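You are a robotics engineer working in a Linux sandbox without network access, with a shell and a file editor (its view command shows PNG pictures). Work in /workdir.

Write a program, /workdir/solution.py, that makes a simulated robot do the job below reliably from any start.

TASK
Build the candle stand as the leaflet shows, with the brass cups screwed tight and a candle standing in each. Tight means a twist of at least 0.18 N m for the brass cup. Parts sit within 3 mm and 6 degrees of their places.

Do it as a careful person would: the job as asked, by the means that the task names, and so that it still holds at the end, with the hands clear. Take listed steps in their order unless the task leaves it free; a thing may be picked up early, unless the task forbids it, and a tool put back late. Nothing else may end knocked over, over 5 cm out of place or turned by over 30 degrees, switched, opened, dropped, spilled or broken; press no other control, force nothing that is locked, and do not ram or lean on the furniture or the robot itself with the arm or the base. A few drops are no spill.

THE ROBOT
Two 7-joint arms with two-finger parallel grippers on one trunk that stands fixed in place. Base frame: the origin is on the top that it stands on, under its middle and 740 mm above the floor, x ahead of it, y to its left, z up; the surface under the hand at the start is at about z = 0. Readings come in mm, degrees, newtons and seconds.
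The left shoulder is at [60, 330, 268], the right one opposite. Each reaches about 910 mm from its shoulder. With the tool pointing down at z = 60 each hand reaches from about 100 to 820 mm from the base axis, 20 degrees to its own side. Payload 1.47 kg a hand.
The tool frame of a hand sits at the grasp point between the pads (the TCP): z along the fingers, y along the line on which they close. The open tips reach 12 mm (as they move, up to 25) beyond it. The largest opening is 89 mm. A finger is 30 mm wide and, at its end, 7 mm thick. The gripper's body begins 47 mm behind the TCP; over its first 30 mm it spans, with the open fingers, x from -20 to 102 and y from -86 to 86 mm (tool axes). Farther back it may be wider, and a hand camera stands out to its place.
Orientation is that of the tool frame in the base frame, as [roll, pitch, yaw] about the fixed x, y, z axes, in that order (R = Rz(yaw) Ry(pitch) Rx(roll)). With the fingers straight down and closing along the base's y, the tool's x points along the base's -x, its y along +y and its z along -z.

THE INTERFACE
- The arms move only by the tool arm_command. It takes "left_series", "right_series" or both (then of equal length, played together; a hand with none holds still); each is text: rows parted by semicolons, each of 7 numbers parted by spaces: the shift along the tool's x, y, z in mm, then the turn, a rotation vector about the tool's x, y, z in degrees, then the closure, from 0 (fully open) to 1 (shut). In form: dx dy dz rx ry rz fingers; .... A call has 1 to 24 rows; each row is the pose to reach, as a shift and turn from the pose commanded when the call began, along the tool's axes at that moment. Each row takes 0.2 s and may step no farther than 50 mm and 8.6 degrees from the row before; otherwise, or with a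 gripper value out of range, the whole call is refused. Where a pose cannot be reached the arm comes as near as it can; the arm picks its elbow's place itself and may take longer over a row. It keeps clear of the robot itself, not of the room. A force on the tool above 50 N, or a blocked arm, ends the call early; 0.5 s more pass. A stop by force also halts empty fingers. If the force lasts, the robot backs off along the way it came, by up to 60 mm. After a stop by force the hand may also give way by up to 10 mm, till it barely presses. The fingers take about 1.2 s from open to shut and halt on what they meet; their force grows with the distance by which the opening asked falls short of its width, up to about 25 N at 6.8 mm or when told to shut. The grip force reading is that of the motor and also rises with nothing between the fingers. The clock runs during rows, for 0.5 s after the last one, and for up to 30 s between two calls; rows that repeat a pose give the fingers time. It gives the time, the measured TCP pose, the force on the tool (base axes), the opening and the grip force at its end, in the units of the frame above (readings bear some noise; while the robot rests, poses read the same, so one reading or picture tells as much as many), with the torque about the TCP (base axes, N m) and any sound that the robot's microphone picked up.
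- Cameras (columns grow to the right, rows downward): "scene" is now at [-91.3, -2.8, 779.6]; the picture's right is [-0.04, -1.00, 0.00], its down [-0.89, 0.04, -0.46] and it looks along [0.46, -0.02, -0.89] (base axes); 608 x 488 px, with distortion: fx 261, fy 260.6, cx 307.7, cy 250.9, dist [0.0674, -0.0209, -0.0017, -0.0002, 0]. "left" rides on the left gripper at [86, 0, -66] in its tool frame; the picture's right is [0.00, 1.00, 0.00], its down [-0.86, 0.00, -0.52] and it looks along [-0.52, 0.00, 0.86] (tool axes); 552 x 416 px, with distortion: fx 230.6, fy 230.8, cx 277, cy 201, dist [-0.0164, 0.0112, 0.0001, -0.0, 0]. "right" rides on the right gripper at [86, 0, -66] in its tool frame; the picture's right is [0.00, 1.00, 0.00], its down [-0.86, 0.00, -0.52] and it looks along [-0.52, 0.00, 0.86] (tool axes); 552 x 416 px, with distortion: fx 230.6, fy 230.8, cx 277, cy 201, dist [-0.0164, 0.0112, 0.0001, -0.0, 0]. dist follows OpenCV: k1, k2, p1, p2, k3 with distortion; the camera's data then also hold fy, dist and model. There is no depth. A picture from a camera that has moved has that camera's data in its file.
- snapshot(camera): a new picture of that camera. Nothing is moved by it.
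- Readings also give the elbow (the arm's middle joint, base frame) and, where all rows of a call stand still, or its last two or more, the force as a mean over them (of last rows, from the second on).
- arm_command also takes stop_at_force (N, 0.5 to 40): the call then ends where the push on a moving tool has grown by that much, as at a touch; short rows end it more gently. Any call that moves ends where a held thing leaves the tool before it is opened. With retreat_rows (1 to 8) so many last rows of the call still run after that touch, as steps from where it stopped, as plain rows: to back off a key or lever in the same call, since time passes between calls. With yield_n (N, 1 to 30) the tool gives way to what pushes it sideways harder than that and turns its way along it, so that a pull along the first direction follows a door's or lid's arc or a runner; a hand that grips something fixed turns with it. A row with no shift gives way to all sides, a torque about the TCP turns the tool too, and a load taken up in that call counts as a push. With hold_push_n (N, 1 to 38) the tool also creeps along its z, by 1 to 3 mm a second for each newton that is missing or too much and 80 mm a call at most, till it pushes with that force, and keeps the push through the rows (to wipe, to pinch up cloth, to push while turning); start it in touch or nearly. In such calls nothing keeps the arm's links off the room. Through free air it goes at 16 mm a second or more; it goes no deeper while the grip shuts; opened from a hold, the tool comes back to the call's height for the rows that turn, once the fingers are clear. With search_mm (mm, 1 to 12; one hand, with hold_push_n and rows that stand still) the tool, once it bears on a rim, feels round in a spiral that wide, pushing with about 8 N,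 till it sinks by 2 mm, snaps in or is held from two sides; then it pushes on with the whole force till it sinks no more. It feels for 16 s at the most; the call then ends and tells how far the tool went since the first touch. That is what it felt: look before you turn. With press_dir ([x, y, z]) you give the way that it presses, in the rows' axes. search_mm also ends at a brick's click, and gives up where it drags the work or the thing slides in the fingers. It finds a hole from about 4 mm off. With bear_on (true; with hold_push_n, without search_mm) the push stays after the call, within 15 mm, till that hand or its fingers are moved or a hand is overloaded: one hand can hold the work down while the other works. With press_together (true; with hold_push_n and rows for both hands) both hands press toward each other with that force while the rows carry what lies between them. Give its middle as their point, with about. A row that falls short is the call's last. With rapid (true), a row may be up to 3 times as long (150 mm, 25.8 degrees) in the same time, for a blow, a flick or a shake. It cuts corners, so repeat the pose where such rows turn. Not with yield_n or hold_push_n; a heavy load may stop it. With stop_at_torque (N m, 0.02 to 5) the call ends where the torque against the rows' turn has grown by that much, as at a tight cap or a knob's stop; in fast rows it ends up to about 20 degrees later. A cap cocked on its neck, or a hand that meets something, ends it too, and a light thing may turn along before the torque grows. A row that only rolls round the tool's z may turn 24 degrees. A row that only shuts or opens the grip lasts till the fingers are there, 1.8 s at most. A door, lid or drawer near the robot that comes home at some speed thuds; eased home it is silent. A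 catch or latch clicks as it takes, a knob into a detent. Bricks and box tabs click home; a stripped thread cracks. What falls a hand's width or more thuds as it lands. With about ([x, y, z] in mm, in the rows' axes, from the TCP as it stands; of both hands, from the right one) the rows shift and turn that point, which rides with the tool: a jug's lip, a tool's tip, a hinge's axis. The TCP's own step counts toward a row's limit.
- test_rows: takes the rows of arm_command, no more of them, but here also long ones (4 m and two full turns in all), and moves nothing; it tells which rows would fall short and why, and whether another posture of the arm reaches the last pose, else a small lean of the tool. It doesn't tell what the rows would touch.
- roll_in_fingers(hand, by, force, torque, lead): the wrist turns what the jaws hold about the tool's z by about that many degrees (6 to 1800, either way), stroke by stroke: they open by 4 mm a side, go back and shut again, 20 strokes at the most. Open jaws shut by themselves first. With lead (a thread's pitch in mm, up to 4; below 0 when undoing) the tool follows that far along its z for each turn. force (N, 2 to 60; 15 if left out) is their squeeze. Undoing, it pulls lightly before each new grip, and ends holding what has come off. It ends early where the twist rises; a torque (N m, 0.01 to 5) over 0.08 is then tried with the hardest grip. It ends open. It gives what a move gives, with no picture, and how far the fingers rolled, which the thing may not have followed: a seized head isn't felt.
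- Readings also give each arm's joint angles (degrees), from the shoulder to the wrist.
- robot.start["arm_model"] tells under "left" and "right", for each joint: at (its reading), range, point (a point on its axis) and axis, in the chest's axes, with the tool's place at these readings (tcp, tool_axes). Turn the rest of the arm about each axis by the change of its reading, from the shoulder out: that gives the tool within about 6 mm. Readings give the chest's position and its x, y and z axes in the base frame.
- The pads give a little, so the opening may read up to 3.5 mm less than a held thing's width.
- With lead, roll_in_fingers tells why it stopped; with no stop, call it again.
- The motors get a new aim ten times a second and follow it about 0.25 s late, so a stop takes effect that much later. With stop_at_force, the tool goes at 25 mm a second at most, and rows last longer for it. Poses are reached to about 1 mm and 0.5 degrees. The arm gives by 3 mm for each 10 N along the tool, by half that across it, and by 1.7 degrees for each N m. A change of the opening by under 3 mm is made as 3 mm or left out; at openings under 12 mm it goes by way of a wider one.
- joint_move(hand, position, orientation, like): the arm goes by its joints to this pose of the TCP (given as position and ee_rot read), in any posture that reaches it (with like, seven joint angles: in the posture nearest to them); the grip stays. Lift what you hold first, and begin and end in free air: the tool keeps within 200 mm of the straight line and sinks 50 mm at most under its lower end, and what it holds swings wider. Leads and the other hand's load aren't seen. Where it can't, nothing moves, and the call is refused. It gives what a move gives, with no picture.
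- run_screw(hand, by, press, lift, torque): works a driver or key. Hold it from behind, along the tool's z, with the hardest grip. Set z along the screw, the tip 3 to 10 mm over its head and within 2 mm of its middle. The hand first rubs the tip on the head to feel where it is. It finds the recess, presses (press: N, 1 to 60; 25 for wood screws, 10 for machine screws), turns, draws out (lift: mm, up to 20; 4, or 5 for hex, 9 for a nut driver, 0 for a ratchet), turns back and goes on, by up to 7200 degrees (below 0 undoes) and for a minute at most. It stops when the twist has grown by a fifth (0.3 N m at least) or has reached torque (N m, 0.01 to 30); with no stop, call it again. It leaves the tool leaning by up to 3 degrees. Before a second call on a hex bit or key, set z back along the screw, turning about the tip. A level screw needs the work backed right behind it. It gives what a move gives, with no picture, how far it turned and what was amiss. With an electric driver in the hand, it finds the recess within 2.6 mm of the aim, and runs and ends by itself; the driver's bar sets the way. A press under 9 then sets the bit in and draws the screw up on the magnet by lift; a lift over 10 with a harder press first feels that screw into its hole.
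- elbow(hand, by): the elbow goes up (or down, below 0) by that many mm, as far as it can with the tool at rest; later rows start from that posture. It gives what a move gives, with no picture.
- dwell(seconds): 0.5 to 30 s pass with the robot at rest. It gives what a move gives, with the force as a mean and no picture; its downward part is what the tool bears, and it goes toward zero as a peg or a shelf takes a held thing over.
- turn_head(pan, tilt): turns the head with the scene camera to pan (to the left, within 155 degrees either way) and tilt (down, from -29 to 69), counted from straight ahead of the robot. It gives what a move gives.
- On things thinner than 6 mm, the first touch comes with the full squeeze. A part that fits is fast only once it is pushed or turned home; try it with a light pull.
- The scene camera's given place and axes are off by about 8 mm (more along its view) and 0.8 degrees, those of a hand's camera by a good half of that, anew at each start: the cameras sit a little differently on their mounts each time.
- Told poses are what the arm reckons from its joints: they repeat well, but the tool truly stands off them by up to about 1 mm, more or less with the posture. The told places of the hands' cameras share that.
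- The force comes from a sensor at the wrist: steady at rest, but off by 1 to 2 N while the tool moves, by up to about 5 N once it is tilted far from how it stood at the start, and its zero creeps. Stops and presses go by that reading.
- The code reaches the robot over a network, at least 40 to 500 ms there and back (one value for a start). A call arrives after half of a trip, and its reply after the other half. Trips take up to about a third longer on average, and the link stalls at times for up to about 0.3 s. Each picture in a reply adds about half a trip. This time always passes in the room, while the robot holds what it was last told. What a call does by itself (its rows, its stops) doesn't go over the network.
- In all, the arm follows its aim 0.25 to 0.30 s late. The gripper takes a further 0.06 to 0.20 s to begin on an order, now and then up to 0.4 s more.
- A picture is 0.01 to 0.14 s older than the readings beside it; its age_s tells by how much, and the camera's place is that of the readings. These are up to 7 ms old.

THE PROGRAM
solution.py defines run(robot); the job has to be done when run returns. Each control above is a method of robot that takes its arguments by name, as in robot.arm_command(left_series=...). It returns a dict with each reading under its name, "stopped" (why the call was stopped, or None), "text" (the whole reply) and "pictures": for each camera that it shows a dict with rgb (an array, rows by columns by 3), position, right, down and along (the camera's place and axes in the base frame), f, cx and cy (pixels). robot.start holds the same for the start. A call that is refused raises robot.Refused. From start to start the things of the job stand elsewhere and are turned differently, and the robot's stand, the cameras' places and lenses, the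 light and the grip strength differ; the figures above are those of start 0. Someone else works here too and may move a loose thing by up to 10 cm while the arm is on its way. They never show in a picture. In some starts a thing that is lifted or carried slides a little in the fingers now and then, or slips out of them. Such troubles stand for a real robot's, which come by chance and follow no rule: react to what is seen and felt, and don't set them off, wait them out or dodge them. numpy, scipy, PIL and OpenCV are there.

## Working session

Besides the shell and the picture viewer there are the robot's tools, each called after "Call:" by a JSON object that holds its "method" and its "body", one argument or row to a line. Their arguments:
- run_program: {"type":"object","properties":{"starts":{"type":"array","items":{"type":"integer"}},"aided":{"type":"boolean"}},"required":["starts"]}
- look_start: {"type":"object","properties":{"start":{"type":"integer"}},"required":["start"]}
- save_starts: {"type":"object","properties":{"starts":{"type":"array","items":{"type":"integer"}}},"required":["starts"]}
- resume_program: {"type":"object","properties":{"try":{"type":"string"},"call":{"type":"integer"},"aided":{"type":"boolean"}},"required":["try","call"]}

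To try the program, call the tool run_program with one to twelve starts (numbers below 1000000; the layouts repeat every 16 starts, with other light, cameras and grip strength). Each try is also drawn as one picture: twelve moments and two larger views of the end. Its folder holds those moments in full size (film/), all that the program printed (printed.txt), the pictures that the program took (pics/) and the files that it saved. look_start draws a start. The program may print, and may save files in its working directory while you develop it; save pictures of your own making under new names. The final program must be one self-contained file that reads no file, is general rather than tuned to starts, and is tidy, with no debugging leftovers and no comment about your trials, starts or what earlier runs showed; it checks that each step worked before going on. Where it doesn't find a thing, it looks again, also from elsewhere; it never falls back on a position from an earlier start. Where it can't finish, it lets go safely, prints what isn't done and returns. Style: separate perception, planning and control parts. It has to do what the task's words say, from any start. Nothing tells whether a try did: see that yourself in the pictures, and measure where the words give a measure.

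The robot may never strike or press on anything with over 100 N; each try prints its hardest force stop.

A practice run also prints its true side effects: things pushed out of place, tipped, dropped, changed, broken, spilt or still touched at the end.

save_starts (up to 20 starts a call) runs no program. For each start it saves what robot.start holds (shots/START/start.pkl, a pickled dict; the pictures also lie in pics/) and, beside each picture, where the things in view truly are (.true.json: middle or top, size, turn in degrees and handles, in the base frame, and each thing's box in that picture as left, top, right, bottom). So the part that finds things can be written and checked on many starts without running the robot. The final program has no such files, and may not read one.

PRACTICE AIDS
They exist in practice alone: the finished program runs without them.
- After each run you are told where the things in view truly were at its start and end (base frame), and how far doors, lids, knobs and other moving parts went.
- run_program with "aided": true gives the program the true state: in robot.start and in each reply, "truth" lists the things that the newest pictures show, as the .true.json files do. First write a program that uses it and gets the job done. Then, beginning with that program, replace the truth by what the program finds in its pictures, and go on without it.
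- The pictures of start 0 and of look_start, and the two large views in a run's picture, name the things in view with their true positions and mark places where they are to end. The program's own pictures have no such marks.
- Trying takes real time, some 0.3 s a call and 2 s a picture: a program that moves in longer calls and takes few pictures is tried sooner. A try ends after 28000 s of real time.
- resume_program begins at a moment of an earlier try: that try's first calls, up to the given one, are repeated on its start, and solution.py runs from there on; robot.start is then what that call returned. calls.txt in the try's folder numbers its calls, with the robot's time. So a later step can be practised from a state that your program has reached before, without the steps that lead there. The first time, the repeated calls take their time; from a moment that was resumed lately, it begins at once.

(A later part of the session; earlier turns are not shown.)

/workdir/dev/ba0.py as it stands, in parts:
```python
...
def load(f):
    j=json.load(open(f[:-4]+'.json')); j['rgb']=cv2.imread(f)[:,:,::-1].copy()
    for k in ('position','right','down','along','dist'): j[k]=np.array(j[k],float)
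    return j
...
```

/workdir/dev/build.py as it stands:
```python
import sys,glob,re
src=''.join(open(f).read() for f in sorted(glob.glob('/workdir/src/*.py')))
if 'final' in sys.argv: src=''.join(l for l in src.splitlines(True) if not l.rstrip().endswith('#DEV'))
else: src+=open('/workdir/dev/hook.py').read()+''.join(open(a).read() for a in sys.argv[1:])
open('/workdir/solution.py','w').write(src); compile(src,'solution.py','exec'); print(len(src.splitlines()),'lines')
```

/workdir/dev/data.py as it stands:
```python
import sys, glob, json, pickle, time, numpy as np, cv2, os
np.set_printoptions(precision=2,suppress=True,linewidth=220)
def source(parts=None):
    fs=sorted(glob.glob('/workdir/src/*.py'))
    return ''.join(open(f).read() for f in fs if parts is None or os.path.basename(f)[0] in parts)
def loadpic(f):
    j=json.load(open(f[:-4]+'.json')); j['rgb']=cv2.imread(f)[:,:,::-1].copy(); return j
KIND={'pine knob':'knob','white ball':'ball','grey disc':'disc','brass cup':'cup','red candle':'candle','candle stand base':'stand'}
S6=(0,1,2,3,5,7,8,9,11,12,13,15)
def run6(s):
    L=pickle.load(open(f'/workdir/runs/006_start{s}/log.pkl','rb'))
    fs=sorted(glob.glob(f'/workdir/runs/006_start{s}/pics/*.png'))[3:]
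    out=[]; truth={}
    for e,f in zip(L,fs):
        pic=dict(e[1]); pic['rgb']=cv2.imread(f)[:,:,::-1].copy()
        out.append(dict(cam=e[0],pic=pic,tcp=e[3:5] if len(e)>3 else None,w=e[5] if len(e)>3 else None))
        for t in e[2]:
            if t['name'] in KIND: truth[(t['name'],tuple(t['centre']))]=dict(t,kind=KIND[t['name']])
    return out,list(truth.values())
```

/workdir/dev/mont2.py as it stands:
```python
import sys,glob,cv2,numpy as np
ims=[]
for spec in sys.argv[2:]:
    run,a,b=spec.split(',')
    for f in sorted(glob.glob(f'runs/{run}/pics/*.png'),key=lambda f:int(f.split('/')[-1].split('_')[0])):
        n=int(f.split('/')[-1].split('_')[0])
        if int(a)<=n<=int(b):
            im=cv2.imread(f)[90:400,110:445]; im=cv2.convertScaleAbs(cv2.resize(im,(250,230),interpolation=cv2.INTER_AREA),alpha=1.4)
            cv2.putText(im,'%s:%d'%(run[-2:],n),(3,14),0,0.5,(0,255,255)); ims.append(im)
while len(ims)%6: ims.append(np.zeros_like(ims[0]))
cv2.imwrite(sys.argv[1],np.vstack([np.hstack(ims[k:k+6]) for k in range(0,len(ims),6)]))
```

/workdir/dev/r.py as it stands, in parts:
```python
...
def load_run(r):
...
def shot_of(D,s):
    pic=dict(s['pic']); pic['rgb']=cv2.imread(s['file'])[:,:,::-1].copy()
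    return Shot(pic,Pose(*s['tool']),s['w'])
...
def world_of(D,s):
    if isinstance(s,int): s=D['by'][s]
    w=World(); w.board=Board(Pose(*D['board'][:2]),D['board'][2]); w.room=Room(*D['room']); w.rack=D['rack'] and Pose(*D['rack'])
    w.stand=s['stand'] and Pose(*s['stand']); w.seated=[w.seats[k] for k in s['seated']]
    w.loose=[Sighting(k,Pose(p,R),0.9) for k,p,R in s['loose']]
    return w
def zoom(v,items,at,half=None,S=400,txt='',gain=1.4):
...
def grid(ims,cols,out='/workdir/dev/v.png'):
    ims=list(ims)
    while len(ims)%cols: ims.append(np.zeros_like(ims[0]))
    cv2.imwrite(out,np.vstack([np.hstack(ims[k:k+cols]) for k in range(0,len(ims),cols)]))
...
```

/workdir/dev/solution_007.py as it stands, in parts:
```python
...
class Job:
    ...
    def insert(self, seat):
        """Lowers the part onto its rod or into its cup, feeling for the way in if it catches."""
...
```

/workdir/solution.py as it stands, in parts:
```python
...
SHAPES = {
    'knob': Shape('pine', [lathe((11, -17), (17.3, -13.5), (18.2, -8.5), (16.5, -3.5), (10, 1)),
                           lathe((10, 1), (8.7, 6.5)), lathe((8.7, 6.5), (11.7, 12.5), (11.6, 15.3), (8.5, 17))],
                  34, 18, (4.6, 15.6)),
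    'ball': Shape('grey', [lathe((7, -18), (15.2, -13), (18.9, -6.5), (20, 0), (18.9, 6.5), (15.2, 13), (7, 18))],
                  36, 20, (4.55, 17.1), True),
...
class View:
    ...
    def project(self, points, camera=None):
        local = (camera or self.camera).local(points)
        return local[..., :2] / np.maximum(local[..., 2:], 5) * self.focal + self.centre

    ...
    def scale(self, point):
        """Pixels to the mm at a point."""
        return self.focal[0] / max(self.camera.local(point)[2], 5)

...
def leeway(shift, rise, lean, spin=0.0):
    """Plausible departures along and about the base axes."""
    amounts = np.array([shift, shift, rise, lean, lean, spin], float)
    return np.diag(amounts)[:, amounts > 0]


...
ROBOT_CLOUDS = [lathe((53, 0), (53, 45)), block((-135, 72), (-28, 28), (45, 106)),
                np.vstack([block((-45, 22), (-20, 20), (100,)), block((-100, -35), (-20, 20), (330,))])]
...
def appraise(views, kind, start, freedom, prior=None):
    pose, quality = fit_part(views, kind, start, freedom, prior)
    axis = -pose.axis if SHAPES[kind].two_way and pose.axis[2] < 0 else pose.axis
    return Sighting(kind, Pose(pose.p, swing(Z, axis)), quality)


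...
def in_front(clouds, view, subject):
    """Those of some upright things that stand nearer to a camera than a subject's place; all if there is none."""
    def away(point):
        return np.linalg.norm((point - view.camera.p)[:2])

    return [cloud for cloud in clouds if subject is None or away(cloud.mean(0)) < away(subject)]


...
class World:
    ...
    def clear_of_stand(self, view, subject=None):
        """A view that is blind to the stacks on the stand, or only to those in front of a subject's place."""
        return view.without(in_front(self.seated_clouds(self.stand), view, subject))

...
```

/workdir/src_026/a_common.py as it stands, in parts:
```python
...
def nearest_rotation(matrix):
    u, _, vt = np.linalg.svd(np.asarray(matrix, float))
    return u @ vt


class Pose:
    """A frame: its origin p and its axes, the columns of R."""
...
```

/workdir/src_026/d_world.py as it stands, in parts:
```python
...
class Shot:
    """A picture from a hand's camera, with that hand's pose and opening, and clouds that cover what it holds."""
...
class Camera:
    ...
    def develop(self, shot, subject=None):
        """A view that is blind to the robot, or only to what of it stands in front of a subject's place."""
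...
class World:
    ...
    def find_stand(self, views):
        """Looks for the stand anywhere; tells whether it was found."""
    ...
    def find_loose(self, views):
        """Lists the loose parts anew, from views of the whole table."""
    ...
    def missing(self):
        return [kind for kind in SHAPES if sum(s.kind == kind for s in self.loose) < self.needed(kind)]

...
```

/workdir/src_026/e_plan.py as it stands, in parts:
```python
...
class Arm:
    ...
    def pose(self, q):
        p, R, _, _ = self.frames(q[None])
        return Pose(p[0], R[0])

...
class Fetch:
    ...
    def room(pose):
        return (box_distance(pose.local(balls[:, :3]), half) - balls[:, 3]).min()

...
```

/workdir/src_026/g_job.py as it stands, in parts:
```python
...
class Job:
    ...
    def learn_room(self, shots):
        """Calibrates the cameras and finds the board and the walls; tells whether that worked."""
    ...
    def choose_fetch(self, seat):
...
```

```bash
cd /workdir && sed -n '500,580p;895,1005p;1480,1598p;1660,1720p' solution.py
```

```text
def inside_rectangle(frame, half, xy):
    local = (np.asarray(xy)[..., :2] - frame.p[:2]) @ frame.R[:2, :2]
    return (half - np.abs(local)).min(-1)


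@dataclass
class Board:
    """The work board: its middle and its half sizes; and the stand, on whose base things can lie too."""
    pose: Pose
    half: np.ndarray
    stand: Pose = None

    def inside(self, xy):
        """How far within the board's edge these places lie; below 0 outside."""
        return inside_rectangle(self.pose, self.half, xy)

    def on_base(self, xy, margin=0.0):
        return bool(self.stand) & (inside_rectangle(self.stand or Pose(), BASE_HALF, xy) > margin)

    def ground(self, xy, margin=0.0):
        """The height of the table, the board or the base at these places, were the edges that much further in."""
        return np.where(self.on_base(xy, margin), (self.stand or Pose()).p[2], BOARD_TOP * (self.inside(xy) > margin))

    def resting(self, shape, xy, R=np.eye(3)):
        """The pose in which a shape at this place and turn touches the ground."""
        points = shape.cloud @ R.T
        heights = self.stand.p[2] if self.on_base(xy) else BOARD_TOP * (self.inside(points[:, :2] + xy[:2]) > 0)
        return Pose([xy[0], xy[1], np.max(heights - points[:, 2])], R)


def largest_patch(mask):
    count, labels, stats, _ = cv2.connectedComponentsWithStats(mask.astype(np.uint8))
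    if count < 2:
        return np.zeros((0, 2), np.float32)
    return GRID[labels == 1 + stats[1:, cv2.CC_STAT_AREA].argmax()].astype(np.float32)


def rectangle(points, z):
    """The smallest rectangle round some places: its frame, with x along the long side, and its half sizes."""
    centre, size, angle = cv2.minAreaRect(points)
    return Pose([*centre, z], turn(Z * (angle + 90 * (size[1] > size[0])))), np.sort(size)[::-1] / 2 + CELL / 3


def find_board(views):
    cover, seen = fused_top_view(views, ['board'], BOARD_TOP)
    green = cv2.morphologyEx((cover > 0.35 * seen + 0.2).astype(np.uint8), cv2.MORPH_OPEN, np.ones((3, 3)))
    patch = largest_patch(green)
    return Board(*rectangle(patch, BOARD_TOP)) if len(patch) > 2000 else None


@dataclass
class Room:
    """What stands round the table: walls at its far and right edges, and the leaflet leaning back."""
    far: float
    right: float
    left: float
    leaflet: tuple      # x of its front foot, and the y that it spans


def find_room(views, board):
    """Takes whatever does not look like the table or the board for a wall or the leaflet."""
    layers = [top_view(v, v.paint['board'] + v.paint['table'], 0.0)[0] for v in views]
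    bare = np.max([cv2.GaussianBlur(layer, (0, 0), 1.0) for layer in layers], axis=0) > 0.6
    bare = cv2.morphologyEx(bare.astype(np.uint8), cv2.MORPH_OPEN, np.ones((5, 5))) | (board.inside(GRID) > -8)
    shown = np.max([top_view(v, v.paint['board'], 0.0)[1] for v in views], axis=0) > 0
    patch = largest_patch(bare)
    xs, ys = GRID[:, 0, 0], GRID[0, :, 1]
    beside = patch[np.abs(patch[:, 0] - board.pose.p[0]) < 150]
    far, right, left = np.percentile(patch[:, 0], 99.7), *np.percentile(beside[:, 1], [0.3, 99.7])
    beyond = (bare == 0) & (xs > board.pose.p[0])[:, None]
    front = np.where(beyond.any(0), xs[beyond.argmax(0)], xs[-1])
    covered = shown & (bare == 0)
    deep = np.array([covered[(xs >= x) & (xs < x + 110), j].mean() > 0.9 for j, x in enumerate(front)])
    near = deep & (front < far - 120) & (ys > right + 60) & (ys < left - 60)
    closed = cv2.morphologyEx(near[None].astype(np.uint8), cv2.MORPH_CLOSE, np.ones((1, 9)))[0]
    runs = [list(run) for on, run in itertools.groupby(range(len(ys)), lambda j: closed[j]) if on]
    span = max(runs, key=len, default=[])
    if len(span) < 25:
        return Room(far, right, left, (far, 0.0, 0.0))
    return Room(far, right, left, (np.percentile(front[span], 15) - CELL, ys[span[0]], ys[span[-1]]))



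class World:
    """What is known of the table: the room, the stand with what is seated on it, and the loose parts."""

    def __init__(self):
        self.board = self.room = self.stand = self.rack = None
        self.seats = leaflet_seats()
        self.seated = []
        self.rider = None       # how far above its seat the next part is, if it is on its rod but not done with
        self.in_hand = False    # whether the next part is being carried
        self.loose = []
        self.doubtful = []      # places where a close look did not find what a far one had shown

    @property
    def next_seat(self):
        return next((seat for seat in self.seats if seat not in self.seated), None)

    @property
    def ground(self):
        return replace(self.board, stand=self.stand)

    def needed(self, kind):
        """How many parts of a kind must still lie loose."""
        under_way = self.next_seat if self.in_hand or self.rider is not None else None
        return sum(seat.kind == kind for seat in self.seats if seat not in self.seated and seat != under_way)

    def seat_next(self):
        self.seated.append(self.next_seat)
        self.rider = None

    def seat_pose(self, seat):
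        return self.stand @ Pose(seat.middle)

    def on_stand(self, stand):
        """The seats whose parts are on the stand, each with that part's pose."""
        found = [(seat, stand @ Pose(seat.middle)) for seat in self.seated]
        if self.rider is not None:
            found.append((self.next_seat, stand @ Pose(self.next_seat.middle + Z * self.rider)))
        return found

    def seated_clouds(self, stand):
        return [cloud for seat, pose in self.on_stand(stand) for cloud in clouds_of(seat.kind, pose)]

    def rod_targets(self, views, rod):
        """What shows best of a rod, in the stand's frame: its bare end and its topmost part, but for a loose candle."""
        stack = [(seat.kind, pose.p) for seat, pose in self.on_stand(Pose())
                 if seat.rod == rod and seat.kind != 'candle']
        shapes = [SHAPES[kind].moved(middle) for kind, middle in stack[-1:]]
        foot = 3 + max((shape.cloud[:, 2].max() for shape in shapes), default=0)
        shapes += [rod_shape(rod, foot)] if foot < ROD_LENGTHS[rod] - 12 else []
        candles = [cloud for seat, pose in self.on_stand(self.stand or Pose()) if seat.kind == 'candle'
                   for cloud in clouds_of(seat.kind, pose)]
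        return [(view, shape) for view in (view.without(candles) for view in views) for shape in shapes]

    def stand_targets(self, views, pose):
        covered = self.seated_clouds(pose)
        return ([base_target(view.without(covered), pose) for view in views] +
                [target for rod in range(3) for target in self.rod_targets(views, rod)])

    def find_stand(self, views):
        """Looks for the stand anywhere; tells whether it was found."""
        starts = [pose for pose in (rough_base(views), self.stand) if pose]
        fits = [fit(self.stand_targets(views, pose), pose, leeway(20, 5, 5, 8), reaches=(6, 5, 4, 3, 3, 2, 2, 1.5, 1.5))
                for pose in starts]
        pose, support = max(fits, key=lambda f: f[1], default=(None, 0.0))
        if support < 0.5:
            return False
        if pose.R[:, 0] @ (self.stand.R[:, 0] if self.stand else Y) < 0:
            pose = pose @ Pose(R=turn(Z * 180))
        if pose.tilt < 1.2:
            ground = BOARD_TOP if pose.p[2] - BASE_HEIGHT > BOARD_TOP / 2 - 1 else 0.0
            pose = Pose([*pose.p[:2], ground + BASE_HEIGHT], swing(pose.axis, Z) @ pose.R)
        self.stand = pose
        return True

    def track_stand(self, views, rod):
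        """Refits the stand near where it was, best at this rod; tells whether the views bear that out."""
        pose, support = fit(self.stand_targets(views, self.stand), self.stand, leeway(3, 0, 0, 1.5),
                            reaches=(6, 4, 3, 2, 1.5, 1.5))
        there, rod_support = fit(self.rod_targets(views, rod), pose, leeway(0.3, 0, 0), reaches=(2, 1.5, 1.5))
        if support > 0.5:
            self.stand = there if rod_support > 0.4 else pose
        return support > 0.35

    def height_on_rod(self, views, seat):
        """How far above this seat the views show a part on its rod, or None if they show none."""
        shape, home = SHAPES[seat.kind], self.seat_pose(seat)
        others = [cloud for other, pose in self.on_stand(self.stand) if other.rod != seat.rod
                  for cloud in clouds_of(other.kind, pose)]
        views = [view.unshaded().without(in_front(others, view, home.p)) for view in views]
        views = [view for view in views if view.shows(view.project(home.apply(shape.cloud))).mean() > 0.4]
        targets = [(view, shape) for view in sorted(views, key=lambda view: -view.scale(home.p))[:3]]
        slide = np.c_[leeway(0.6 if seat.kind == 'candle' else 0.15, 0, 0), np.r_[home.axis * 3, 0, 0, 0]]
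        best, height = 0.5, None
        for start in np.arange(0, seat.entry, 4.0) if targets else ():
            pose, quality = rated_fit(targets, home.shifted(home.axis * start), slide)
            if quality > best:
                best, height = quality, float((pose.p - home.p) @ home.axis)
            if best > 0.7:
                break
        return height if height is None or height > -1.5 * seat.tolerance else None

    def open_ground(self, xy):
        """Whether a loose part can lie at this place."""
        room, (x, y) = self.room, xy[:2]
        on_leaflet = x > room.leaflet[0] and room.leaflet[1] < y < room.leaflet[2]
        on_rod = np.linalg.norm(rod_feet(self.stand)[:, :2] - (x, y), axis=1).min() < 24
        return -90 < x < room.far and room.right < y < room.left and not on_leaflet and not on_rod

    def clear_of_stand(self, view, subject=None):
    tips = tool.apply(np.vstack([tip_points(width), tip_points(width + 18)]))
    return tool.shifted(Z * max(0.0, 2 - ground_gap(board, tips).min()))


def gripped(tool, part, grasp):
    """How a part lies in tool axes once the fingers have closed on it, centred it and squared it."""
    planned, axis = grasp.grip, unit(part.pose.axis @ tool.R * (1, grasp.rough, 1))
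    axis *= np.sign(axis @ planned.axis)
    return Pose(tool.local(part.pose.p) * (1, 0, 1), swing(planned.axis, axis) @ planned.R)


def out_of_sight(tool, place):
    """Whether a place under a leaning hand lies past the edge of what its camera sees."""
    return tool.local(place)[0] > HAND_CAMERA[0] + 20


def touched(grip, up, by):
    """A grip, moved along the hand camera's line of sight, for a touch has shown the part that much higher."""
    sight = grip.p - HAND_CAMERA
    return grip.shifted(by * (sight / (sight @ up) if angle_between(sight, -up) < 60 else up))


def pitch_of(grip):
    return angle_between(grip.axis, -Z)


def is_steep(grip):
    """Whether the hand can hold a part upright with this grip."""
    return pitch_of(grip) <= MOST_TOOL_LEAN + 5


def can_seat(kind, grip):
    """Whether a part can go to its seat with this grip; a cup must lie on the tool's axis to be screwed."""
    if kind == 'cup':
        return pitch_of(grip) < 4 and abs(grip.p[0]) < 2.5
    return is_steep(grip) and abs(grip.axis[1]) < 0.35


def hang_of(kind):
    return 100.0 if kind == 'candle' else 45.0


def release_height(seat, grip, width):
    """How far above its seat a bead must be let go, so that the hand keeps off the rod and the stack.

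    A candle is lowered till it stands.
    """
    if seat.kind not in BEADS:
        return -3.0 * (seat.kind == 'candle')
    half, (middles, halves) = SHAPES[seat.kind].height / 2, hand_boxes(width)
    lowest = max(0.5, 2 - half - grip.local(tip_points(width))[:, 2].min())
    rod = np.arange(0, seat.entry, 1.0)
    touches = box_distance(grip.apply(np.outer(rod - half, Z))[:, None] - middles, halves).min(1) < 8
    return max(lowest, seat.entry - rod[touches.argmax()]) if touches.any() else lowest


def plan_seating(arm, world, seat, grip, width, obstacles, now):
    """The dives that bring a part, held with this grip, to its seat; best first."""
    if not can_seat(seat.kind, grip):
        return []
    home, lift = world.seat_pose(seat), release_height(seat, grip, width)
    goals = [home @ Pose(Z * lift, turn(Z * spin)) @ grip.inverse() for spin in range(0, 360, 15)]
    back = home.axis * (seat.entry - lift + LOOK_GAP)
    dives = list(filter(None, plan_dives(arm, goals, back, obstacles, width + 14, hang_of(seat.kind), now)))
    for dive in dives:
        dive.cost += abs(dive.posture[6]) / 25 * (seat.kind == 'cup')
    return sorted(dives, key=lambda dive: dive.cost)


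def free_spots(world, obstacles, kind):
    """Places in the middle of the board where a part can be put down, roomiest first."""
    spots = world.board.pose.apply(block(np.arange(-280, 281, 20), np.arange(-120, 121, 20), (25,)))
    room = obstacles.ball_gap(np.c_[spots, np.zeros(len(spots))][:, None])
    merit = np.minimum(room, 75) - np.abs(spots[:, 1]) / 25 - np.abs(spots[:, 0] - 370) / 25
    return [spots[k] for k in np.argsort(-merit)[:12:4] if room[k] > SHAPES[kind].radius + 12]


RESTING_TILTS = {'knob': (0, 38, 105), 'ball': (0, 39, 60, 80), 'disc': (0,), 'cup': (0, 50, 104), 'candle': (0, 90)}


def plan_set_down(arm, world, kind, grip, width, obstacles, now):
    """The dives that put a held part down on the board, as nearly upright as the grip allows; best first."""
    board, spots, tool = world.board, free_spots(world, obstacles, kind), grip.inverse()

    def tool_at(spot, attitude):
        return board.resting(SHAPES[kind], spot, attitude) @ tool

    def cost(attitude):
        goal = tool_at(board.pose.p, attitude)
        return off_ground(board, goal, width).p[2] - goal.p[2] + Pose(R=attitude).tilt / 15

    attitudes = [min((turn(Y * tilt) @ turn(Z * roll) for roll in range(0, 360, 5)), key=lambda R: (R @ tool.axis)[2])
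                 for tilt in RESTING_TILTS[kind]]
    for attitude in sorted(attitudes, key=cost):
        if spots and angle_between(attitude @ tool.axis, -Z) <= MOST_TOOL_LEAN + 5:
            goals = [off_ground(board, tool_at(spot, turn(Z * spin) @ attitude), width)
                     for spot in spots for spin in range(0, 360, 30)]
            dives = list(filter(None, plan_dives(arm, goals, Z * APPROACH, obstacles, width + 14, hang_of(kind), now)))
            for dive in dives:
                dive.cost += cost(attitude)
            if dives:
                return sorted(dives, key=lambda dive: dive.cost)
    return []


def by_ease_of_retaking(arm, world, kind, grip, dives, obstacles, now):
    """Reorders dives that put a part down on its side, by how well it then lies for a grip that can right it."""
    places = [world.board.resting(SHAPES[kind], pose.p, pose.R) for pose in (dive.goal @ grip for dive in dives)]
    if not dives or places[0].tilt < 30:
        return dives
    righting = [g for g in grasps(Sighting(kind, places[0], 1.0), world.board) if not g.rough and is_steep(g.grip)]
    costs = np.full(len(dives), 20.0)
    for grasp in righting[:4]:
        tools = [place @ places[0].inverse() @ grasp.tool for place in places]
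        backs = np.array([way_to(kind, tool) for tool in tools])
        retakes = plan_dives(arm, tools, backs, obstacles, grasp.opening, hang_of(kind), now)
        costs = np.minimum(costs, [retake.cost if retake else np.inf for retake in retakes])
    return [dives[k] for k in np.argsort(costs + [dive.cost for dive in dives])]

    back = min(counts[0], max(6, 12 - counts[1]))
    return STROKE_STEP * back, STROKE_STEP * min(counts[1], 12 - back)


def stands_firmly(world):
    """Whether the stand is level and will not tip when its rods are pressed on."""
    if world.stand.tilt > 0.1:
        return False
    if world.stand.p[2] < BASE_HEIGHT + BOARD_TOP / 2:
        return True
    overhang = -world.board.inside(rod_feet(world.stand)).min()
    return 7 * (overhang + 3) < world.board.inside(world.stand.p)


def level_places(world):
    """Poses near by in which the stand lies flat on the board, clear of the loose parts; best first."""
    balls = np.vstack([part_balls(s.kind, s.pose) for s in world.loose] + [BODY_BALLS])
    flat = swing(world.stand.axis, Z) @ world.stand.R
    half = np.r_[BASE_HALF, 500]

    def room(pose):
        return (box_distance(pose.local(balls[:, :3]), half) - balls[:, 3]).min()

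    def moved(shift, spin):
        return Pose([*world.stand.p[:2] + shift, BOARD_TOP + BASE_HEIGHT], turn(Z * spin) @ flat)

    def passable(shift, spin):
        least = min(room(moved(np.multiply(shift, k), spin * k)) for k in (0.25, 0.5, 0.75))
        return least > min(5, room(world.stand) - 1)

    found = []
    for *shift, spin in itertools.product(range(-120, 121, 6), range(-72, 73, 12), range(-48, 49, 6)):
        place = moved(shift, spin)
        inside = world.board.inside(rod_feet(place)).min()
        if inside > 10 and room(place) > 6:
            cost = np.hypot(*shift) / 12 + abs(spin) / 10 + max(0, 45 - inside) / 12 + max(0, 35 - room(place)) / 6
            found.append((cost, shift, spin))
    return list(itertools.islice((moved(shift, spin) for _, shift, spin in sorted(found) if passable(shift, spin)), 5))


STAND_GRIP = Pose(Z * (ROD_LENGTHS[1] - 24), DOWN)    # the tool, in the stand's frame, when it holds the middle rod


def plan_stand_move(arm, world, place, obstacles, now):
    """A dive to the middle rod from which the stand can be carried to a place, or None."""
    grips = [Pose(R=turn(Z * spin)) @ STAND_GRIP for spin in range(0, 360, 15)]
    back = world.stand.axis * APPROACH
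    taking = plan_dives(arm, [world.stand @ grip for grip in grips], back, obstacles, 30, 30, now)
    leaving = plan_dives(arm, [place @ grip for grip in grips], Z * APPROACH, obstacles, 30, 30, now)
    pairs = [(a, b) for a, b in zip(taking, leaving) if a and b and abs(a.posture[6] - b.posture[6]) < 120]
    return min(pairs, key=lambda pair: pair[0].cost + pair[1].cost, default=None)


def aligned(tool, grip, place, axis):
    """The pose nearest to this one in which a tool holds its part at a place, along an axis."""
    part = tool @ grip
    return Pose(place, swing(part.axis, axis) @ part.R) @ grip.inverse()


# ======================================================================================
# Control
```

```bash
cd /workdir && cat > dev/rp.py <<'EOF'
# offline replay from an unaided try's pictures, with the sources in src/
import sys; sys.path.insert(0,'/workdir/dev')
from data import *
def log(*a): pass
exec(source())
np.set_printoptions(precision=1,suppress=True,linewidth=220)
def shot(run,n,opening=88.7):
    f=glob.glob('/workdir/runs/%s/pics/%03d_*.png'%(run,n))[0]; j=loadpic(f)
    p,r,d,a=[np.array(j[k],float) for k in ('position','right','down','along')]
    x=-0.856*d-0.517*a; z=-0.517*d+0.856*a
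    return f.split('_')[-1][:-4],Shot(j,Pose(p-86*x+66*z,nearest_rotation(np.c_[x,r,z])),opening)
def job_of(start):
    class R: pass
    R.start=pickle.load(open('/workdir/shots/%d/start.pkl'%start,'rb')); return Job(R)
def survey(job,run,ns):
    shots={'left':[],'right':[]}; w=job.world
    for n in ns:
        s,h=shot(run,n); shots[s].append(h)
    if w.room is None: job.learn_room(shots)
    views=[job.cameras[s].develop(h) for s in shots for h in shots[s]]
    w.find_stand(views); w.find_loose(views)
    print('stand',w.stand.p,'missing',w.missing(),*['%s%s T%.0f q%.2f'%(s.kind,s.pose.p.round(),s.pose.tilt,s.quality) for s in w.loose])
    return views
EOF
cat > dev/y4.py <<'EOF'
from rp import *
job=job_of(217); w=job.world
survey(job,'026_start217',(4,6,9,11,14,17,21,23,26,28,31,34))
print(w.room,w.board.pose.p,w.board.half)
w.seated=w.seats[:2]
survey(job,'026_start217',(115,118,120,126,128,130,133,135,137,141,143,145,148,150,152))
survey(job,'026_start217',(166,168,170,173,175,177,180,183,185,187,189,191))
pickle.dump((w.board.pose.p,w.board.pose.R,w.board.half,(w.room.far,w.room.right,w.room.left,w.room.leaflet),w.stand.p,w.stand.R,[(s.kind,s.pose.p,s.pose.R) for s in w.loose]),open('/workdir/dev/w217.pkl','wb'))
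try:
    f=job.choose_fetch(w.next_seat); print(f.side,f.cost,f.dive.posture)
except Setback as e: print(e)
EOF
cd dev && python3 y4.py; cd ..; python3 dev/mont2.py dev/v.png 026_start217,108,177; sed -n '108,125p' runs/026_start217/calls.txt
```

```text
stand [167.6 -22.8  37. ] missing [] knob[324. -21.  26.] T0 q0.99 knob[306. 312.  26.] T0 q0.98 knob[ 43. 233.  17.] T0 q0.93 ball[ 337. -228.   27.] T0 q1.00 ball[ 599. -302.   18.] T80 q0.98 ball[ 165. -418.   27.] T0 q0.93 disc[196. 290.  19.] T0 q0.68 disc[ 233. -448.   19.] T0 q0.64 cup[ 441. -172.   27.] T0 q0.91 cup[440.  39.  27.] T0 q0.86 cup[484. -53.  28.] T0 q0.85 candle[ 453. -274.   68.] T0 q0.84 candle[ 453. -393.   68.] T0 q0.77 candle[ 453. -334.   68.] T0 q0.72
Room(far=np.float32(732.0), right=np.float64(-636.0), left=np.float64(544.0), leaflet=(np.float64(532.0), np.float64(-232.0), np.float64(188.0))) [336.1 -42.5   9. ] [447.9 176. ]
stand [179.8 -22.8  37. ] missing [] knob[ 42. 232.  17.] T0 q0.80 ball[ 599. -302.   17.] T79 q0.97 ball[ 165. -418.   27.] T0 q0.95 ball[ 337. -228.   28.] T0 q0.85 disc[194. 288.  18.] T0 q0.77 disc[ 233. -448.   19.] T0 q0.66 cup[ 441. -172.   27.] T0 q0.94 cup[439.  39.  28.] T0 q0.88 cup[484. -53.  27.] T0 q0.85 candle[ 454. -274.   68.] T0 q0.83 candle[ 453. -393.   68.] T0 q0.75 candle[ 453. -333.   68.] T0 q0.71
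stand [179.6 -22.8  37. ] missing [] knob[ 42. 233.  17.] T0 q0.80 ball[ 599. -302.   17.] T79 q0.97 ball[ 165. -418.   27.] T0 q0.93 ball[ 337. -229.   28.] T0 q0.92 disc[195. 290.  19.] T0 q0.70 disc[ 233. -448.   19.] T0 q0.66 cup[ 441. -172.   27.] T0 q0.94 cup[484. -53.  28.] T0 q0.84 cup[440.  39.  28.] T0 q0.84 candle[ 454. -274.   68.] T0 q0.82 candle[ 453. -394.   68.] T0 q0.76 candle[ 453. -334.   68.] T0 q0.71
right 32.16696546936711 [  93.2    1.6    0.   125.8  -21.4   25.4 -144.6]
108 210.1 s joint_move
109 210.4 s snapshot
110 216.0 s joint_move
111 216.3 s snapshot
112 218.9 s joint_move
113 220.8 s joint_move
114 221.2 s snapshot
115 223.3 s joint_move
116 223.7 s snapshot
117 226.5 s joint_move
118 226.9 s snapshot
119 230.6 s joint_move
120 230.9 s snapshot
121 233.4 s joint_move
122 233.7 s snapshot
123 239.2 s joint_move
124 239.6 s snapshot
125 242.1 s joint_move
```

View /workdir/dev/v.png

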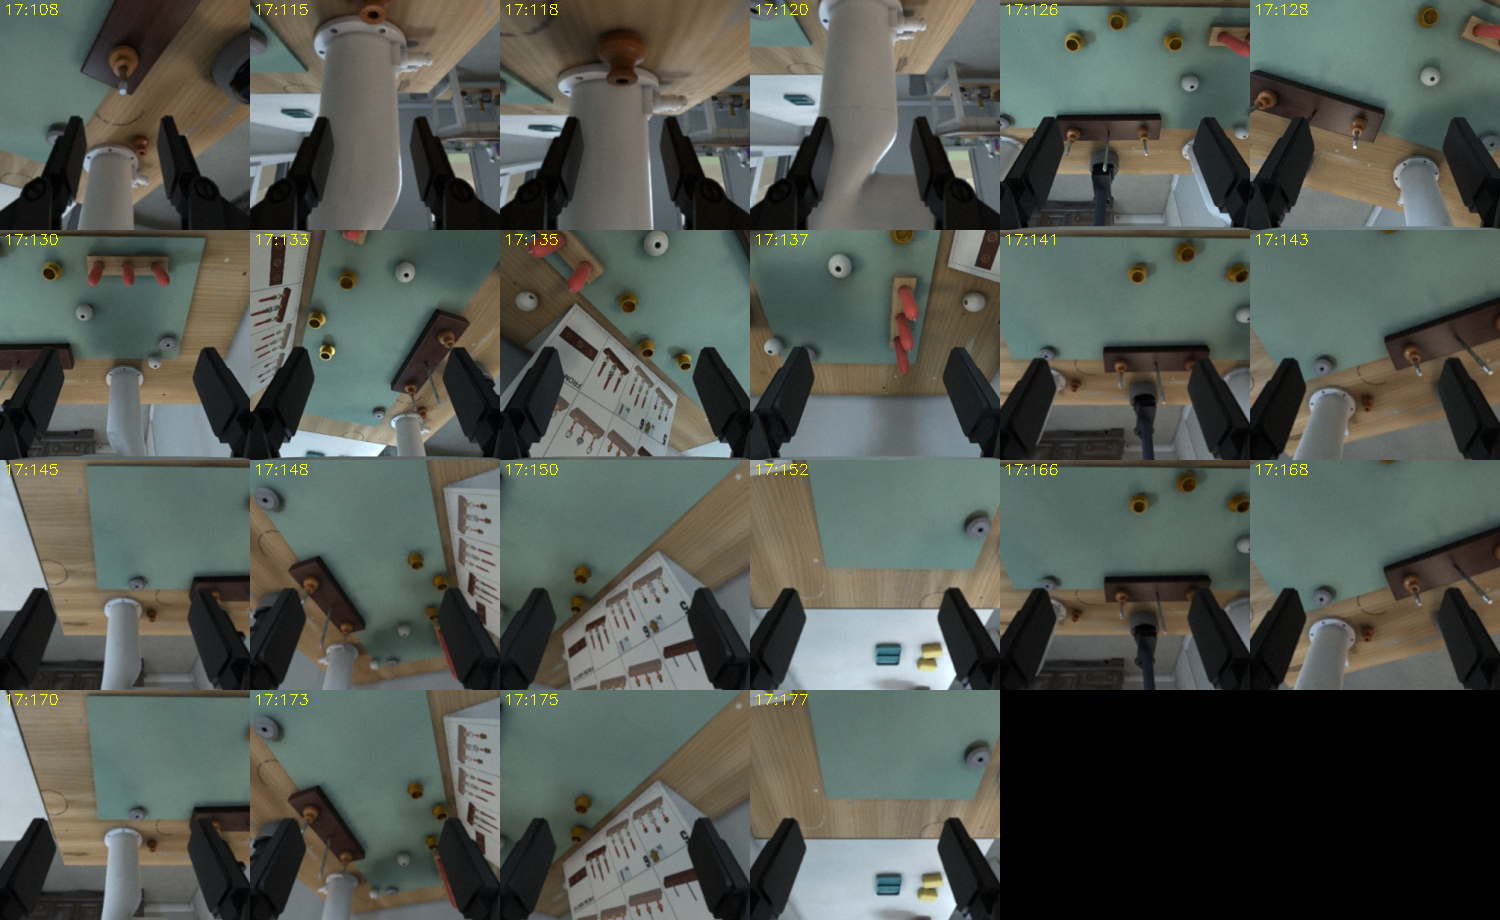

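```bash
cd /workdir && python3 dev/build.py && cat dev/lg.sh dev/lv.sh
```

```text
2472 lines
#!/bin/bash
# usage: lg.sh run_dir from to [all]
f=/workdir/runs/$1/log.txt
awk -v a=$2 -v b=$3 '$1>=a && $1<=b' $f | { [ -z "$4" ] && grep -vE '^[0-9]+   \. |^[0-9]+ test' || cat; } | sed -E "s/  +/ /g; s/\[ /[/g; s/ \]/]/g; s/the force on the tool changed by as much as was asked.*/FORCE/; s/stopped in row/row/; s/ \((left|right) hand\)//; s/'//g; s/stop_at_//; s/the commanded pose.*//" | cut -c1-${W:-210}
#!/bin/bash
# compact log view
W=${W:-220} /workdir/dev/lg.sh "$@" | sed -E 's/base\[[^]]*\] y[-0-9]* T0//' | grep -vE "^[0-9]+ pic [0-9]+ [lr] *$|track|rod-check|stroke"
```

Call:
{"method": "run_program", "body": {
  "starts": [217],
  "aided": true
}}

```text
start 217: the program ran to its end; ended at 517 s after 238 calls; force stops 0; side effects: none; picture: runs/028_start217/film.png
truly, at the start (base frame, mm): candle stand base middle [167.0, -23.0, 83.0], turned 110.0 degrees; pine knob middle [324.0, -20.0, 26.0], turned -158.0 degrees; white ball middle [337.0, -229.0, 27.0], turned 60.0 degrees; pine knob middle [306.0, 312.0, 26.0], turned -172.0 degrees; grey disc middle [232.0, -450.0, 19.0], turned 84.0 degrees; white ball middle [600.0, -303.0, 19.0], turned -90.0 degrees; grey disc middle [195.0, 291.0, 19.0], turned -36.0 degrees; pine knob middle [43.0, 233.0, 17.0], turned -5.0 degrees; red candle middle [454.0, -275.0, 68.0], turned -90.0 degrees; red candle middle [454.0, -335.0, 68.0], turned -90.0 degrees; red candle middle [454.0, -395.0, 68.0], turned -90.0 degrees; brass cup middle [484.0, -53.0, 27.0], turned -10.0 degrees; brass cup middle [440.0, 40.0, 27.0], turned -173.0 degrees; brass cup middle [442.0, -173.0, 27.0],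 turned -113.0 degrees; candle stand work board middle [335.0, -44.0, 15.0], turned -90.0 degrees; candle stand leaflet middle [632.0, -24.0, 133.0], turned -90.0 degrees
truly, at the end (base frame, mm): candle stand base middle [180.0, -23.0, 83.0], turned 92.0 degrees; pine knob middle [182.0, -123.0, 54.0], turned 179.0 degrees; white ball middle [337.0, -229.0, 27.0], turned 60.0 degrees; pine knob middle [176.0, 78.0, 54.0], turned 124.0 degrees; grey disc middle [232.0, -450.0, 19.0], turned 84.0 degrees; white ball middle [600.0, -303.0, 19.0], turned -90.0 degrees; grey disc middle [195.0, 291.0, 19.0], turned -36.0 degrees; pine knob middle [43.0, 233.0, 17.0], turned -5.0 degrees; white ball middle [165.0, -419.0, 27.0], turned -73.0 degrees; red candle middle [454.0, -275.0, 68.0], turned -90.0 degrees; red candle middle [454.0, -335.0, 68.0], turned -90.0 degrees; red candle middle [454.0, -395.0, 68.0], turned -90.0 degrees; brass cup middle [484.0, -53.0, 27.0], turned -10.0 degrees; brass cup middle [440.0, 40.0, 27.0], turned -173.0 degrees; brass cup middle [442.0, -173.0, 27.0], turned -113.0 degrees
Giving up: no knob was found that a hand can take.
Not done: the knob on the middle rod.
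Not done: the ball on the outer rod.
Not done: the ball on the outer rod.
Not done: the disc on the middle rod.
Not done: the ball on the middle rod.
Not done: the disc on the middle rod.
Not done: the cup on the outer rod.
Not done: the cup on the outer rod.
Not done: the cup on the middle rod.
Not done: the candle on the outer rod.
Not done: the candle on the outer rod.
Not done: the candle on the middle rod.
t 517 wall 682 cpu 107|184 the knob is not where it was|264 the right hand cannot get at the knob that way|264 no knob was found that a hand can take|346 the right hand cannot get at the knob that way|346 no knob was found that a hand can take|427 the right hand cannot get at the knob that way|427 no knob was found that a hand can take|507 the right hand cannot get at the knob that way|507 no knob was found that a hand can take
```

```bash
cd /workdir && cp dev/final_026.py solution.py; W=260 dev/lg.sh 028_start217 165 190 all; echo ....; W=330 dev/lg.sh 028_start217 255 266 all; grep -n "DEV" src/g_job.py src/f_control.py src/e_plan.py | cut -c1-200
```

```text
169 . 78 arm_c l [176.2, 77.4, 78.3] w 35.9 F [-0.3, 0.0, 0.2] q [64 -22 2 166 1 36 6] {force: 4, yield_n: 2}
169 lower: rest 0.1 of 63.0 False
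171 . 79 arm_c l [176.2, 77.4, 78.4] w 49.6 F [-0.1, -0.2, 0.0] q [64 -22 2 166 1 36 6] 
172 . 80 arm_c l [176.7, 78.0, 184.9] w 49.6 F [0.2, 0.2, -0.1] q [63 -37 2 156 1 61 6] 
172 pic 28 l base[180, -23, 83] y92 T0 knob[176, 78, 54] y124 T0
172 track [0.1 0.4 0.] [-0.2 0.2 0.] sup 0.72 0.73 rod [176.8 76.4 37.]
172 rod-check knob on the outer rod q 0.77 h 1.4
172 best q 0.77 1.3589907376906603
172 SEATED knob on the outer rod 1.4
174 . 82 arm_c l [176.3, 78.5, 199.9] w 49.6 F [0.0, 0.1, -0.1] q [63 -38 2 155 1 64 6] 
174 FETCH knob [43.2 232.7 17.2] tilt 0 left cost 17.9 lean 38 pitch 38 [4.8 0. 13.4] 
177 . 83 arm_c l [176.3, 78.4, 199.7] w 54.4 F [-0.1, 0.1, -0.3] q [63 -38 2 154 1 64 6] 
179 . 84 joint l [43.3, 228.1, 230.0] w 54.4 F [-0.9, 0.3, -0.7] q [91 -42 2 153 3 107 2] 
179 test every row is in reach
181 . 85 arm_c l [43.6, 227.9, 143.9] w 54.4 F [-0.9, 0.0, -0.5] q [90 -35 4 163 4 89 1] 
181 pic 29 l base[180, -23, 83] y92 T0 knob[43, 233, 17] y-5 T0
181 refit knob [42.8 230.8 17.2] [-0.4 -1.8 -0.] tilt 0/0 e 0.61 q 0.42
184 . 87 arm_c l [42.6, 226.0, 85.6] w 54.4 F [-0.9, 0.1, -0.4] q [90 -24 5 168 4 74 1] 
184 pic 30 l base[180, -23, 83] y92 T0 knob[43, 233, 17] y-5 T0
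184 refit knob [42.1 227.9 17.2] [-0.7 -3. 0.] tilt 0/0 e 0.36 q 0.27
184 SETBACK the knob is not where it was
186 . 89 arm_c l [42.6, 226.6, 200.9] w 54.4 F [-0.5, -0.3, -0.7] q [91 -40 2 156 3 101 2] 
186 pic 31 l base[180, -23, 83] y92 T0 knob[43, 233, 17] y-5 T0
186 best q 0.50 None
190 . 91 arm_c r [450.7, -399.8, 450.1] w 88.8 F [-0.1, 0.1, -0.3] q [-9 -11 -1 92 0 99 -10] 
....
255 . 120 arm_c r [450.6, -399.8, 449.7] w 54.0 F [-0.1, 0.2, 0.0] q [-9 -11 -1 92 0 99 -10] 
259 . 121 joint r [315.9, -83.9, 339.9] w 54.0 F [0.4, -0.2, 0.1] q [43 -24 1 122 0 82 -137] 
259 REFUSED [93.2 1.5 -0. 125.9 -21.4 25.4 -144.5]
262 . 122 joint r [211.3, 48.6, 285.2] w 54.0 F [0.1, -0.8, 0.4] q [67 -14 1 122 0 72 -152] 
262 REFUSED [93.2 1.5 -0. 125.9 -21.4 25.4 -144.5]
264 . 123 joint r [127.0, 69.2, 257.4] w 54.0 F [0.2, 0.0, 0.1] q [78 -13 2 126 1 67 -140] 
264 REFUSED [93.2 1.5 -0. 125.9 -21.4 25.4 -144.5]
264 SETBACK the right hand cannot get at the knob that way
264 SETBACK no knob was found that a hand can take
src/g_job.py:68:                log('REFUSED', q)  #DEV
src/g_job.py:134:                log_world(world)  #DEV
src/g_job.py:150:        log('mounts', *[c.mount for c in self.cameras.values()])  #DEV
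src/g_job.py:168:        log('held', load.kind, grip.p, grip.p - load.grip.p, 'pitch %.1f/%.1f q %.2f' % (pitch_of(load.grip), pitch_of(grip), quality), 'at', hand.pose.apply(grip.p), 'w', hand.openin
src/g_job.py:226:        log('FETCH', part.kind, part.pose.p, 'tilt %.0f' % part.pose.tilt, side, 'cost %.1f lean %.0f pitch %.0f' % (fetch.cost, angle_between(grasp.tool.axis, -Z), pitch_of(grasp.gri
src/g_job.py:317:        log('off', off)  #DEV
src/g_job.py:336:                    log('caught at %.1f' % self.depth_on(seat))  #DEV
src/g_job.py:339:            log('engage %.1f' % depth)  #DEV
src/g_job.py:358:            log('lower: rest %.1f of %.1f' % (rest, goal), bool(stopped))  #DEV
src/g_job.py:406:            log('stroke at %.0f' % at, 'z %.1f' % hand.pose.p[2], hand.reading('ft_force'), hand.reading('torque'), hand.opening, hand.posture.round(), snug and snug[:70])  #DEV
src/g_job.py:427:            log('tighten %.0f %.3f' % (angle, hand.twist() - zero), hand.reading('ft_force'), 'lag %.1f' % turn_vector(hand.pose.R.T @ hand.aim.R)[2])  #DEV
src/g_job.py:458:        log('SEATED', seat, '%.1f' % world.rider)  #DEV
src/g_job.py:477:        log('LEVEL', world.stand.p, place.p, side)  #DEV
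src/g_job.py:526:                log('SETBACK', trouble)  #DEV
src/g_job.py:563:    log_begin(job)  #DEV
src/g_job.py:567:    log_end(job)  #DEV
src/f_control.py:31:        log_call(self, control, arguments)  #DEV
src/f_control.py:60:        log_shot(self, reply)  #DEV
src/f_control.py:80:        log('test', reply['text'][:200])  #DEV
```

```bash
cd /workdir && sed -n '808,818p' solution.py && cd dev && cat > y5.py <<'EOF'
from r import *
D=load_run('028_start217'); ims=[]
for n in (29,30):
    s=D['by'][n]; w=world_of(D,s); part=[p for p in w.loose if p.kind=='knob'][0]
    v=D['cam'][s['side']].develop(shot_of(D,s),part.pose.p); v=w.clear_of_stand(v,part.pose.p)
    true=Pose([43,233,17.2])
    seen=appraise([v],'knob',part.pose,leeway(5,0.15,0))
    print(part.pose.p,seen.pose.p,seen.quality,v.camera.p,[len(in_front([c],v,part.pose.p)) for c in ROBOT_CLOUDS])
    ims+=[zoom(v,[],true.p,S=500,gain=2.2),zoom(v,[(SHAPES['knob'],true),(SHAPES['knob'],seen.pose)],true.p,S=500,gain=2.2)]
    c=v.project(true.p); s_=500/2/(34*v.scale(true.p)); M=np.array([[-s_,0,250+s_*c[0]],[0,-s_,250+s_*c[1]]])
    ims.append(cv2.warpAffine((np.dstack([v.paint['table'],v.paint['dark'],v.paint['pine']])*255).astype(np.uint8),M,(500,500)))
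grid(ims,3)
EOF
python3 y5.py
```

```text
               reaches=(12, 9, 6, 4))[0]


def in_front(clouds, view, subject):
    """Those of some upright things that stand nearer to a camera than a subject's place; all if there is none."""
    def away(point):
        return np.linalg.norm((point - view.camera.p)[:2])

    return [cloud for cloud in clouds if subject is None or away(cloud.mean(0)) < away(subject)]


[ 43.15 232.67  17.21] [ 42.78 230.84  17.19] 0.42146166031350774 [ 42.4  118.   136.04] [0, 0, 0, 0, 0, 0, 0, 0, 0]
[ 42.78 230.84  17.19] [ 42.07 227.88  17.19] 0.26815480191718916 [ 41.4  115.69  78.54] [0, 0, 0, 0, 0, 0, 0, 0, 0]
```

View /workdir/dev/v.png

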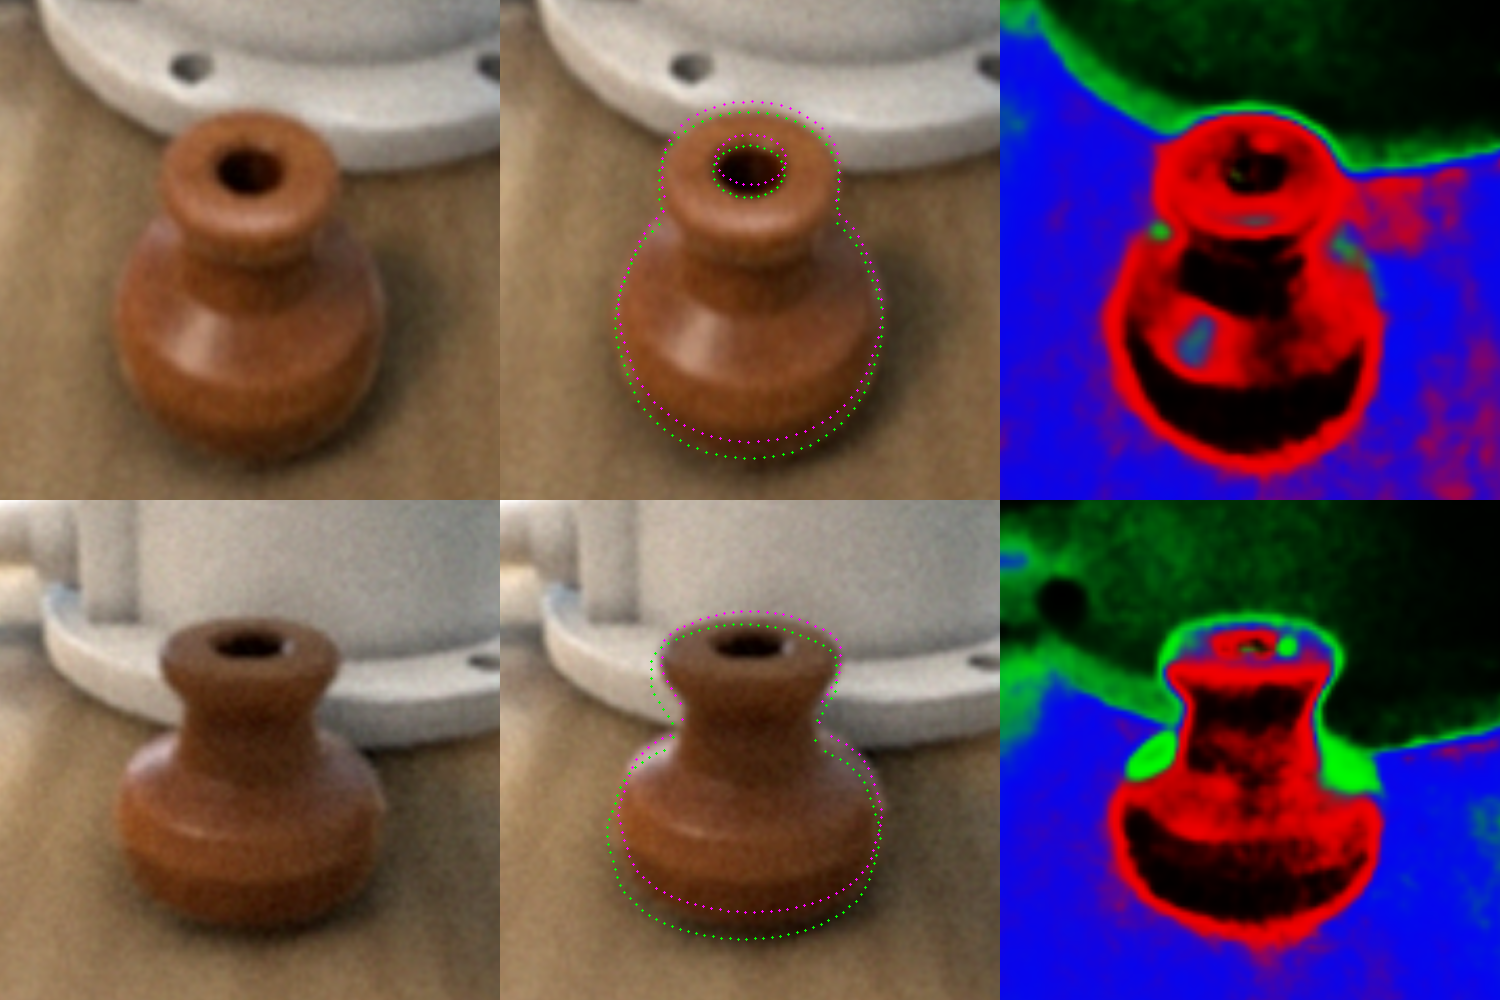

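Call:
{"method": "save_starts", "body": {
  "starts": [1000,1001,1002,1003,1004,1005,1006,1007,1008,1009,1010,1011,1012,1013,1014,1015,1016,1017,1018,1019]
}}

```text
shots/1000: start.pkl, pics/000_scene.true.json, pics/000_right.true.json, pics/000_left.true.json
shots/1001: start.pkl, pics/000_scene.true.json, pics/000_right.true.json, pics/000_left.true.json
shots/1002: start.pkl, pics/000_scene.true.json, pics/000_right.true.json, pics/000_left.true.json
shots/1003: start.pkl, pics/000_scene.true.json, pics/000_right.true.json, pics/000_left.true.json
shots/1004: start.pkl, pics/000_scene.true.json, pics/000_right.true.json, pics/000_left.true.json
shots/1005: start.pkl, pics/000_scene.true.json, pics/000_right.true.json, pics/000_left.true.json
shots/1006: start.pkl, pics/000_scene.true.json, pics/000_right.true.json, pics/000_left.true.json
shots/1007: start.pkl, pics/000_scene.true.json, pics/000_right.true.json, pics/000_left.true.json
shots/1008: start.pkl, pics/000_scene.true.json, pics/000_right.true.json, pics/000_left.true.json
shots/1009: start.pkl, pics/000_scene.true.json, pics/000_right.true.json, pics/000_left.true.json
shots/1010: start.pkl, pics/000_scene.true.json, pics/000_right.true.json, pics/000_left.true.json
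shots/1011: start.pkl, pics/000_scene.true.json, pics/000_right.true.json, pics/000_left.true.json
shots/1012: start.pkl, pics/000_scene.true.json, pics/000_right.true.json, pics/000_left.true.json
shots/1013: start.pkl, pics/000_scene.true.json, pics/000_right.true.json, pics/000_left.true.json
shots/1014: start.pkl, pics/000_scene.true.json, pics/000_right.true.json, pics/000_left.true.json
shots/1015: start.pkl, pics/000_scene.true.json, pics/000_right.true.json, pics/000_left.true.json
shots/1016: start.pkl, pics/000_scene.true.json, pics/000_right.true.json, pics/000_left.true.json
shots/1017: start.pkl, pics/000_scene.true.json, pics/000_right.true.json, pics/000_left.true.json
shots/1018: start.pkl, pics/000_scene.true.json, pics/000_right.true.json, pics/000_left.true.json
shots/1019: start.pkl, pics/000_scene.true.json, pics/000_right.true.json, pics/000_left.true.json
```

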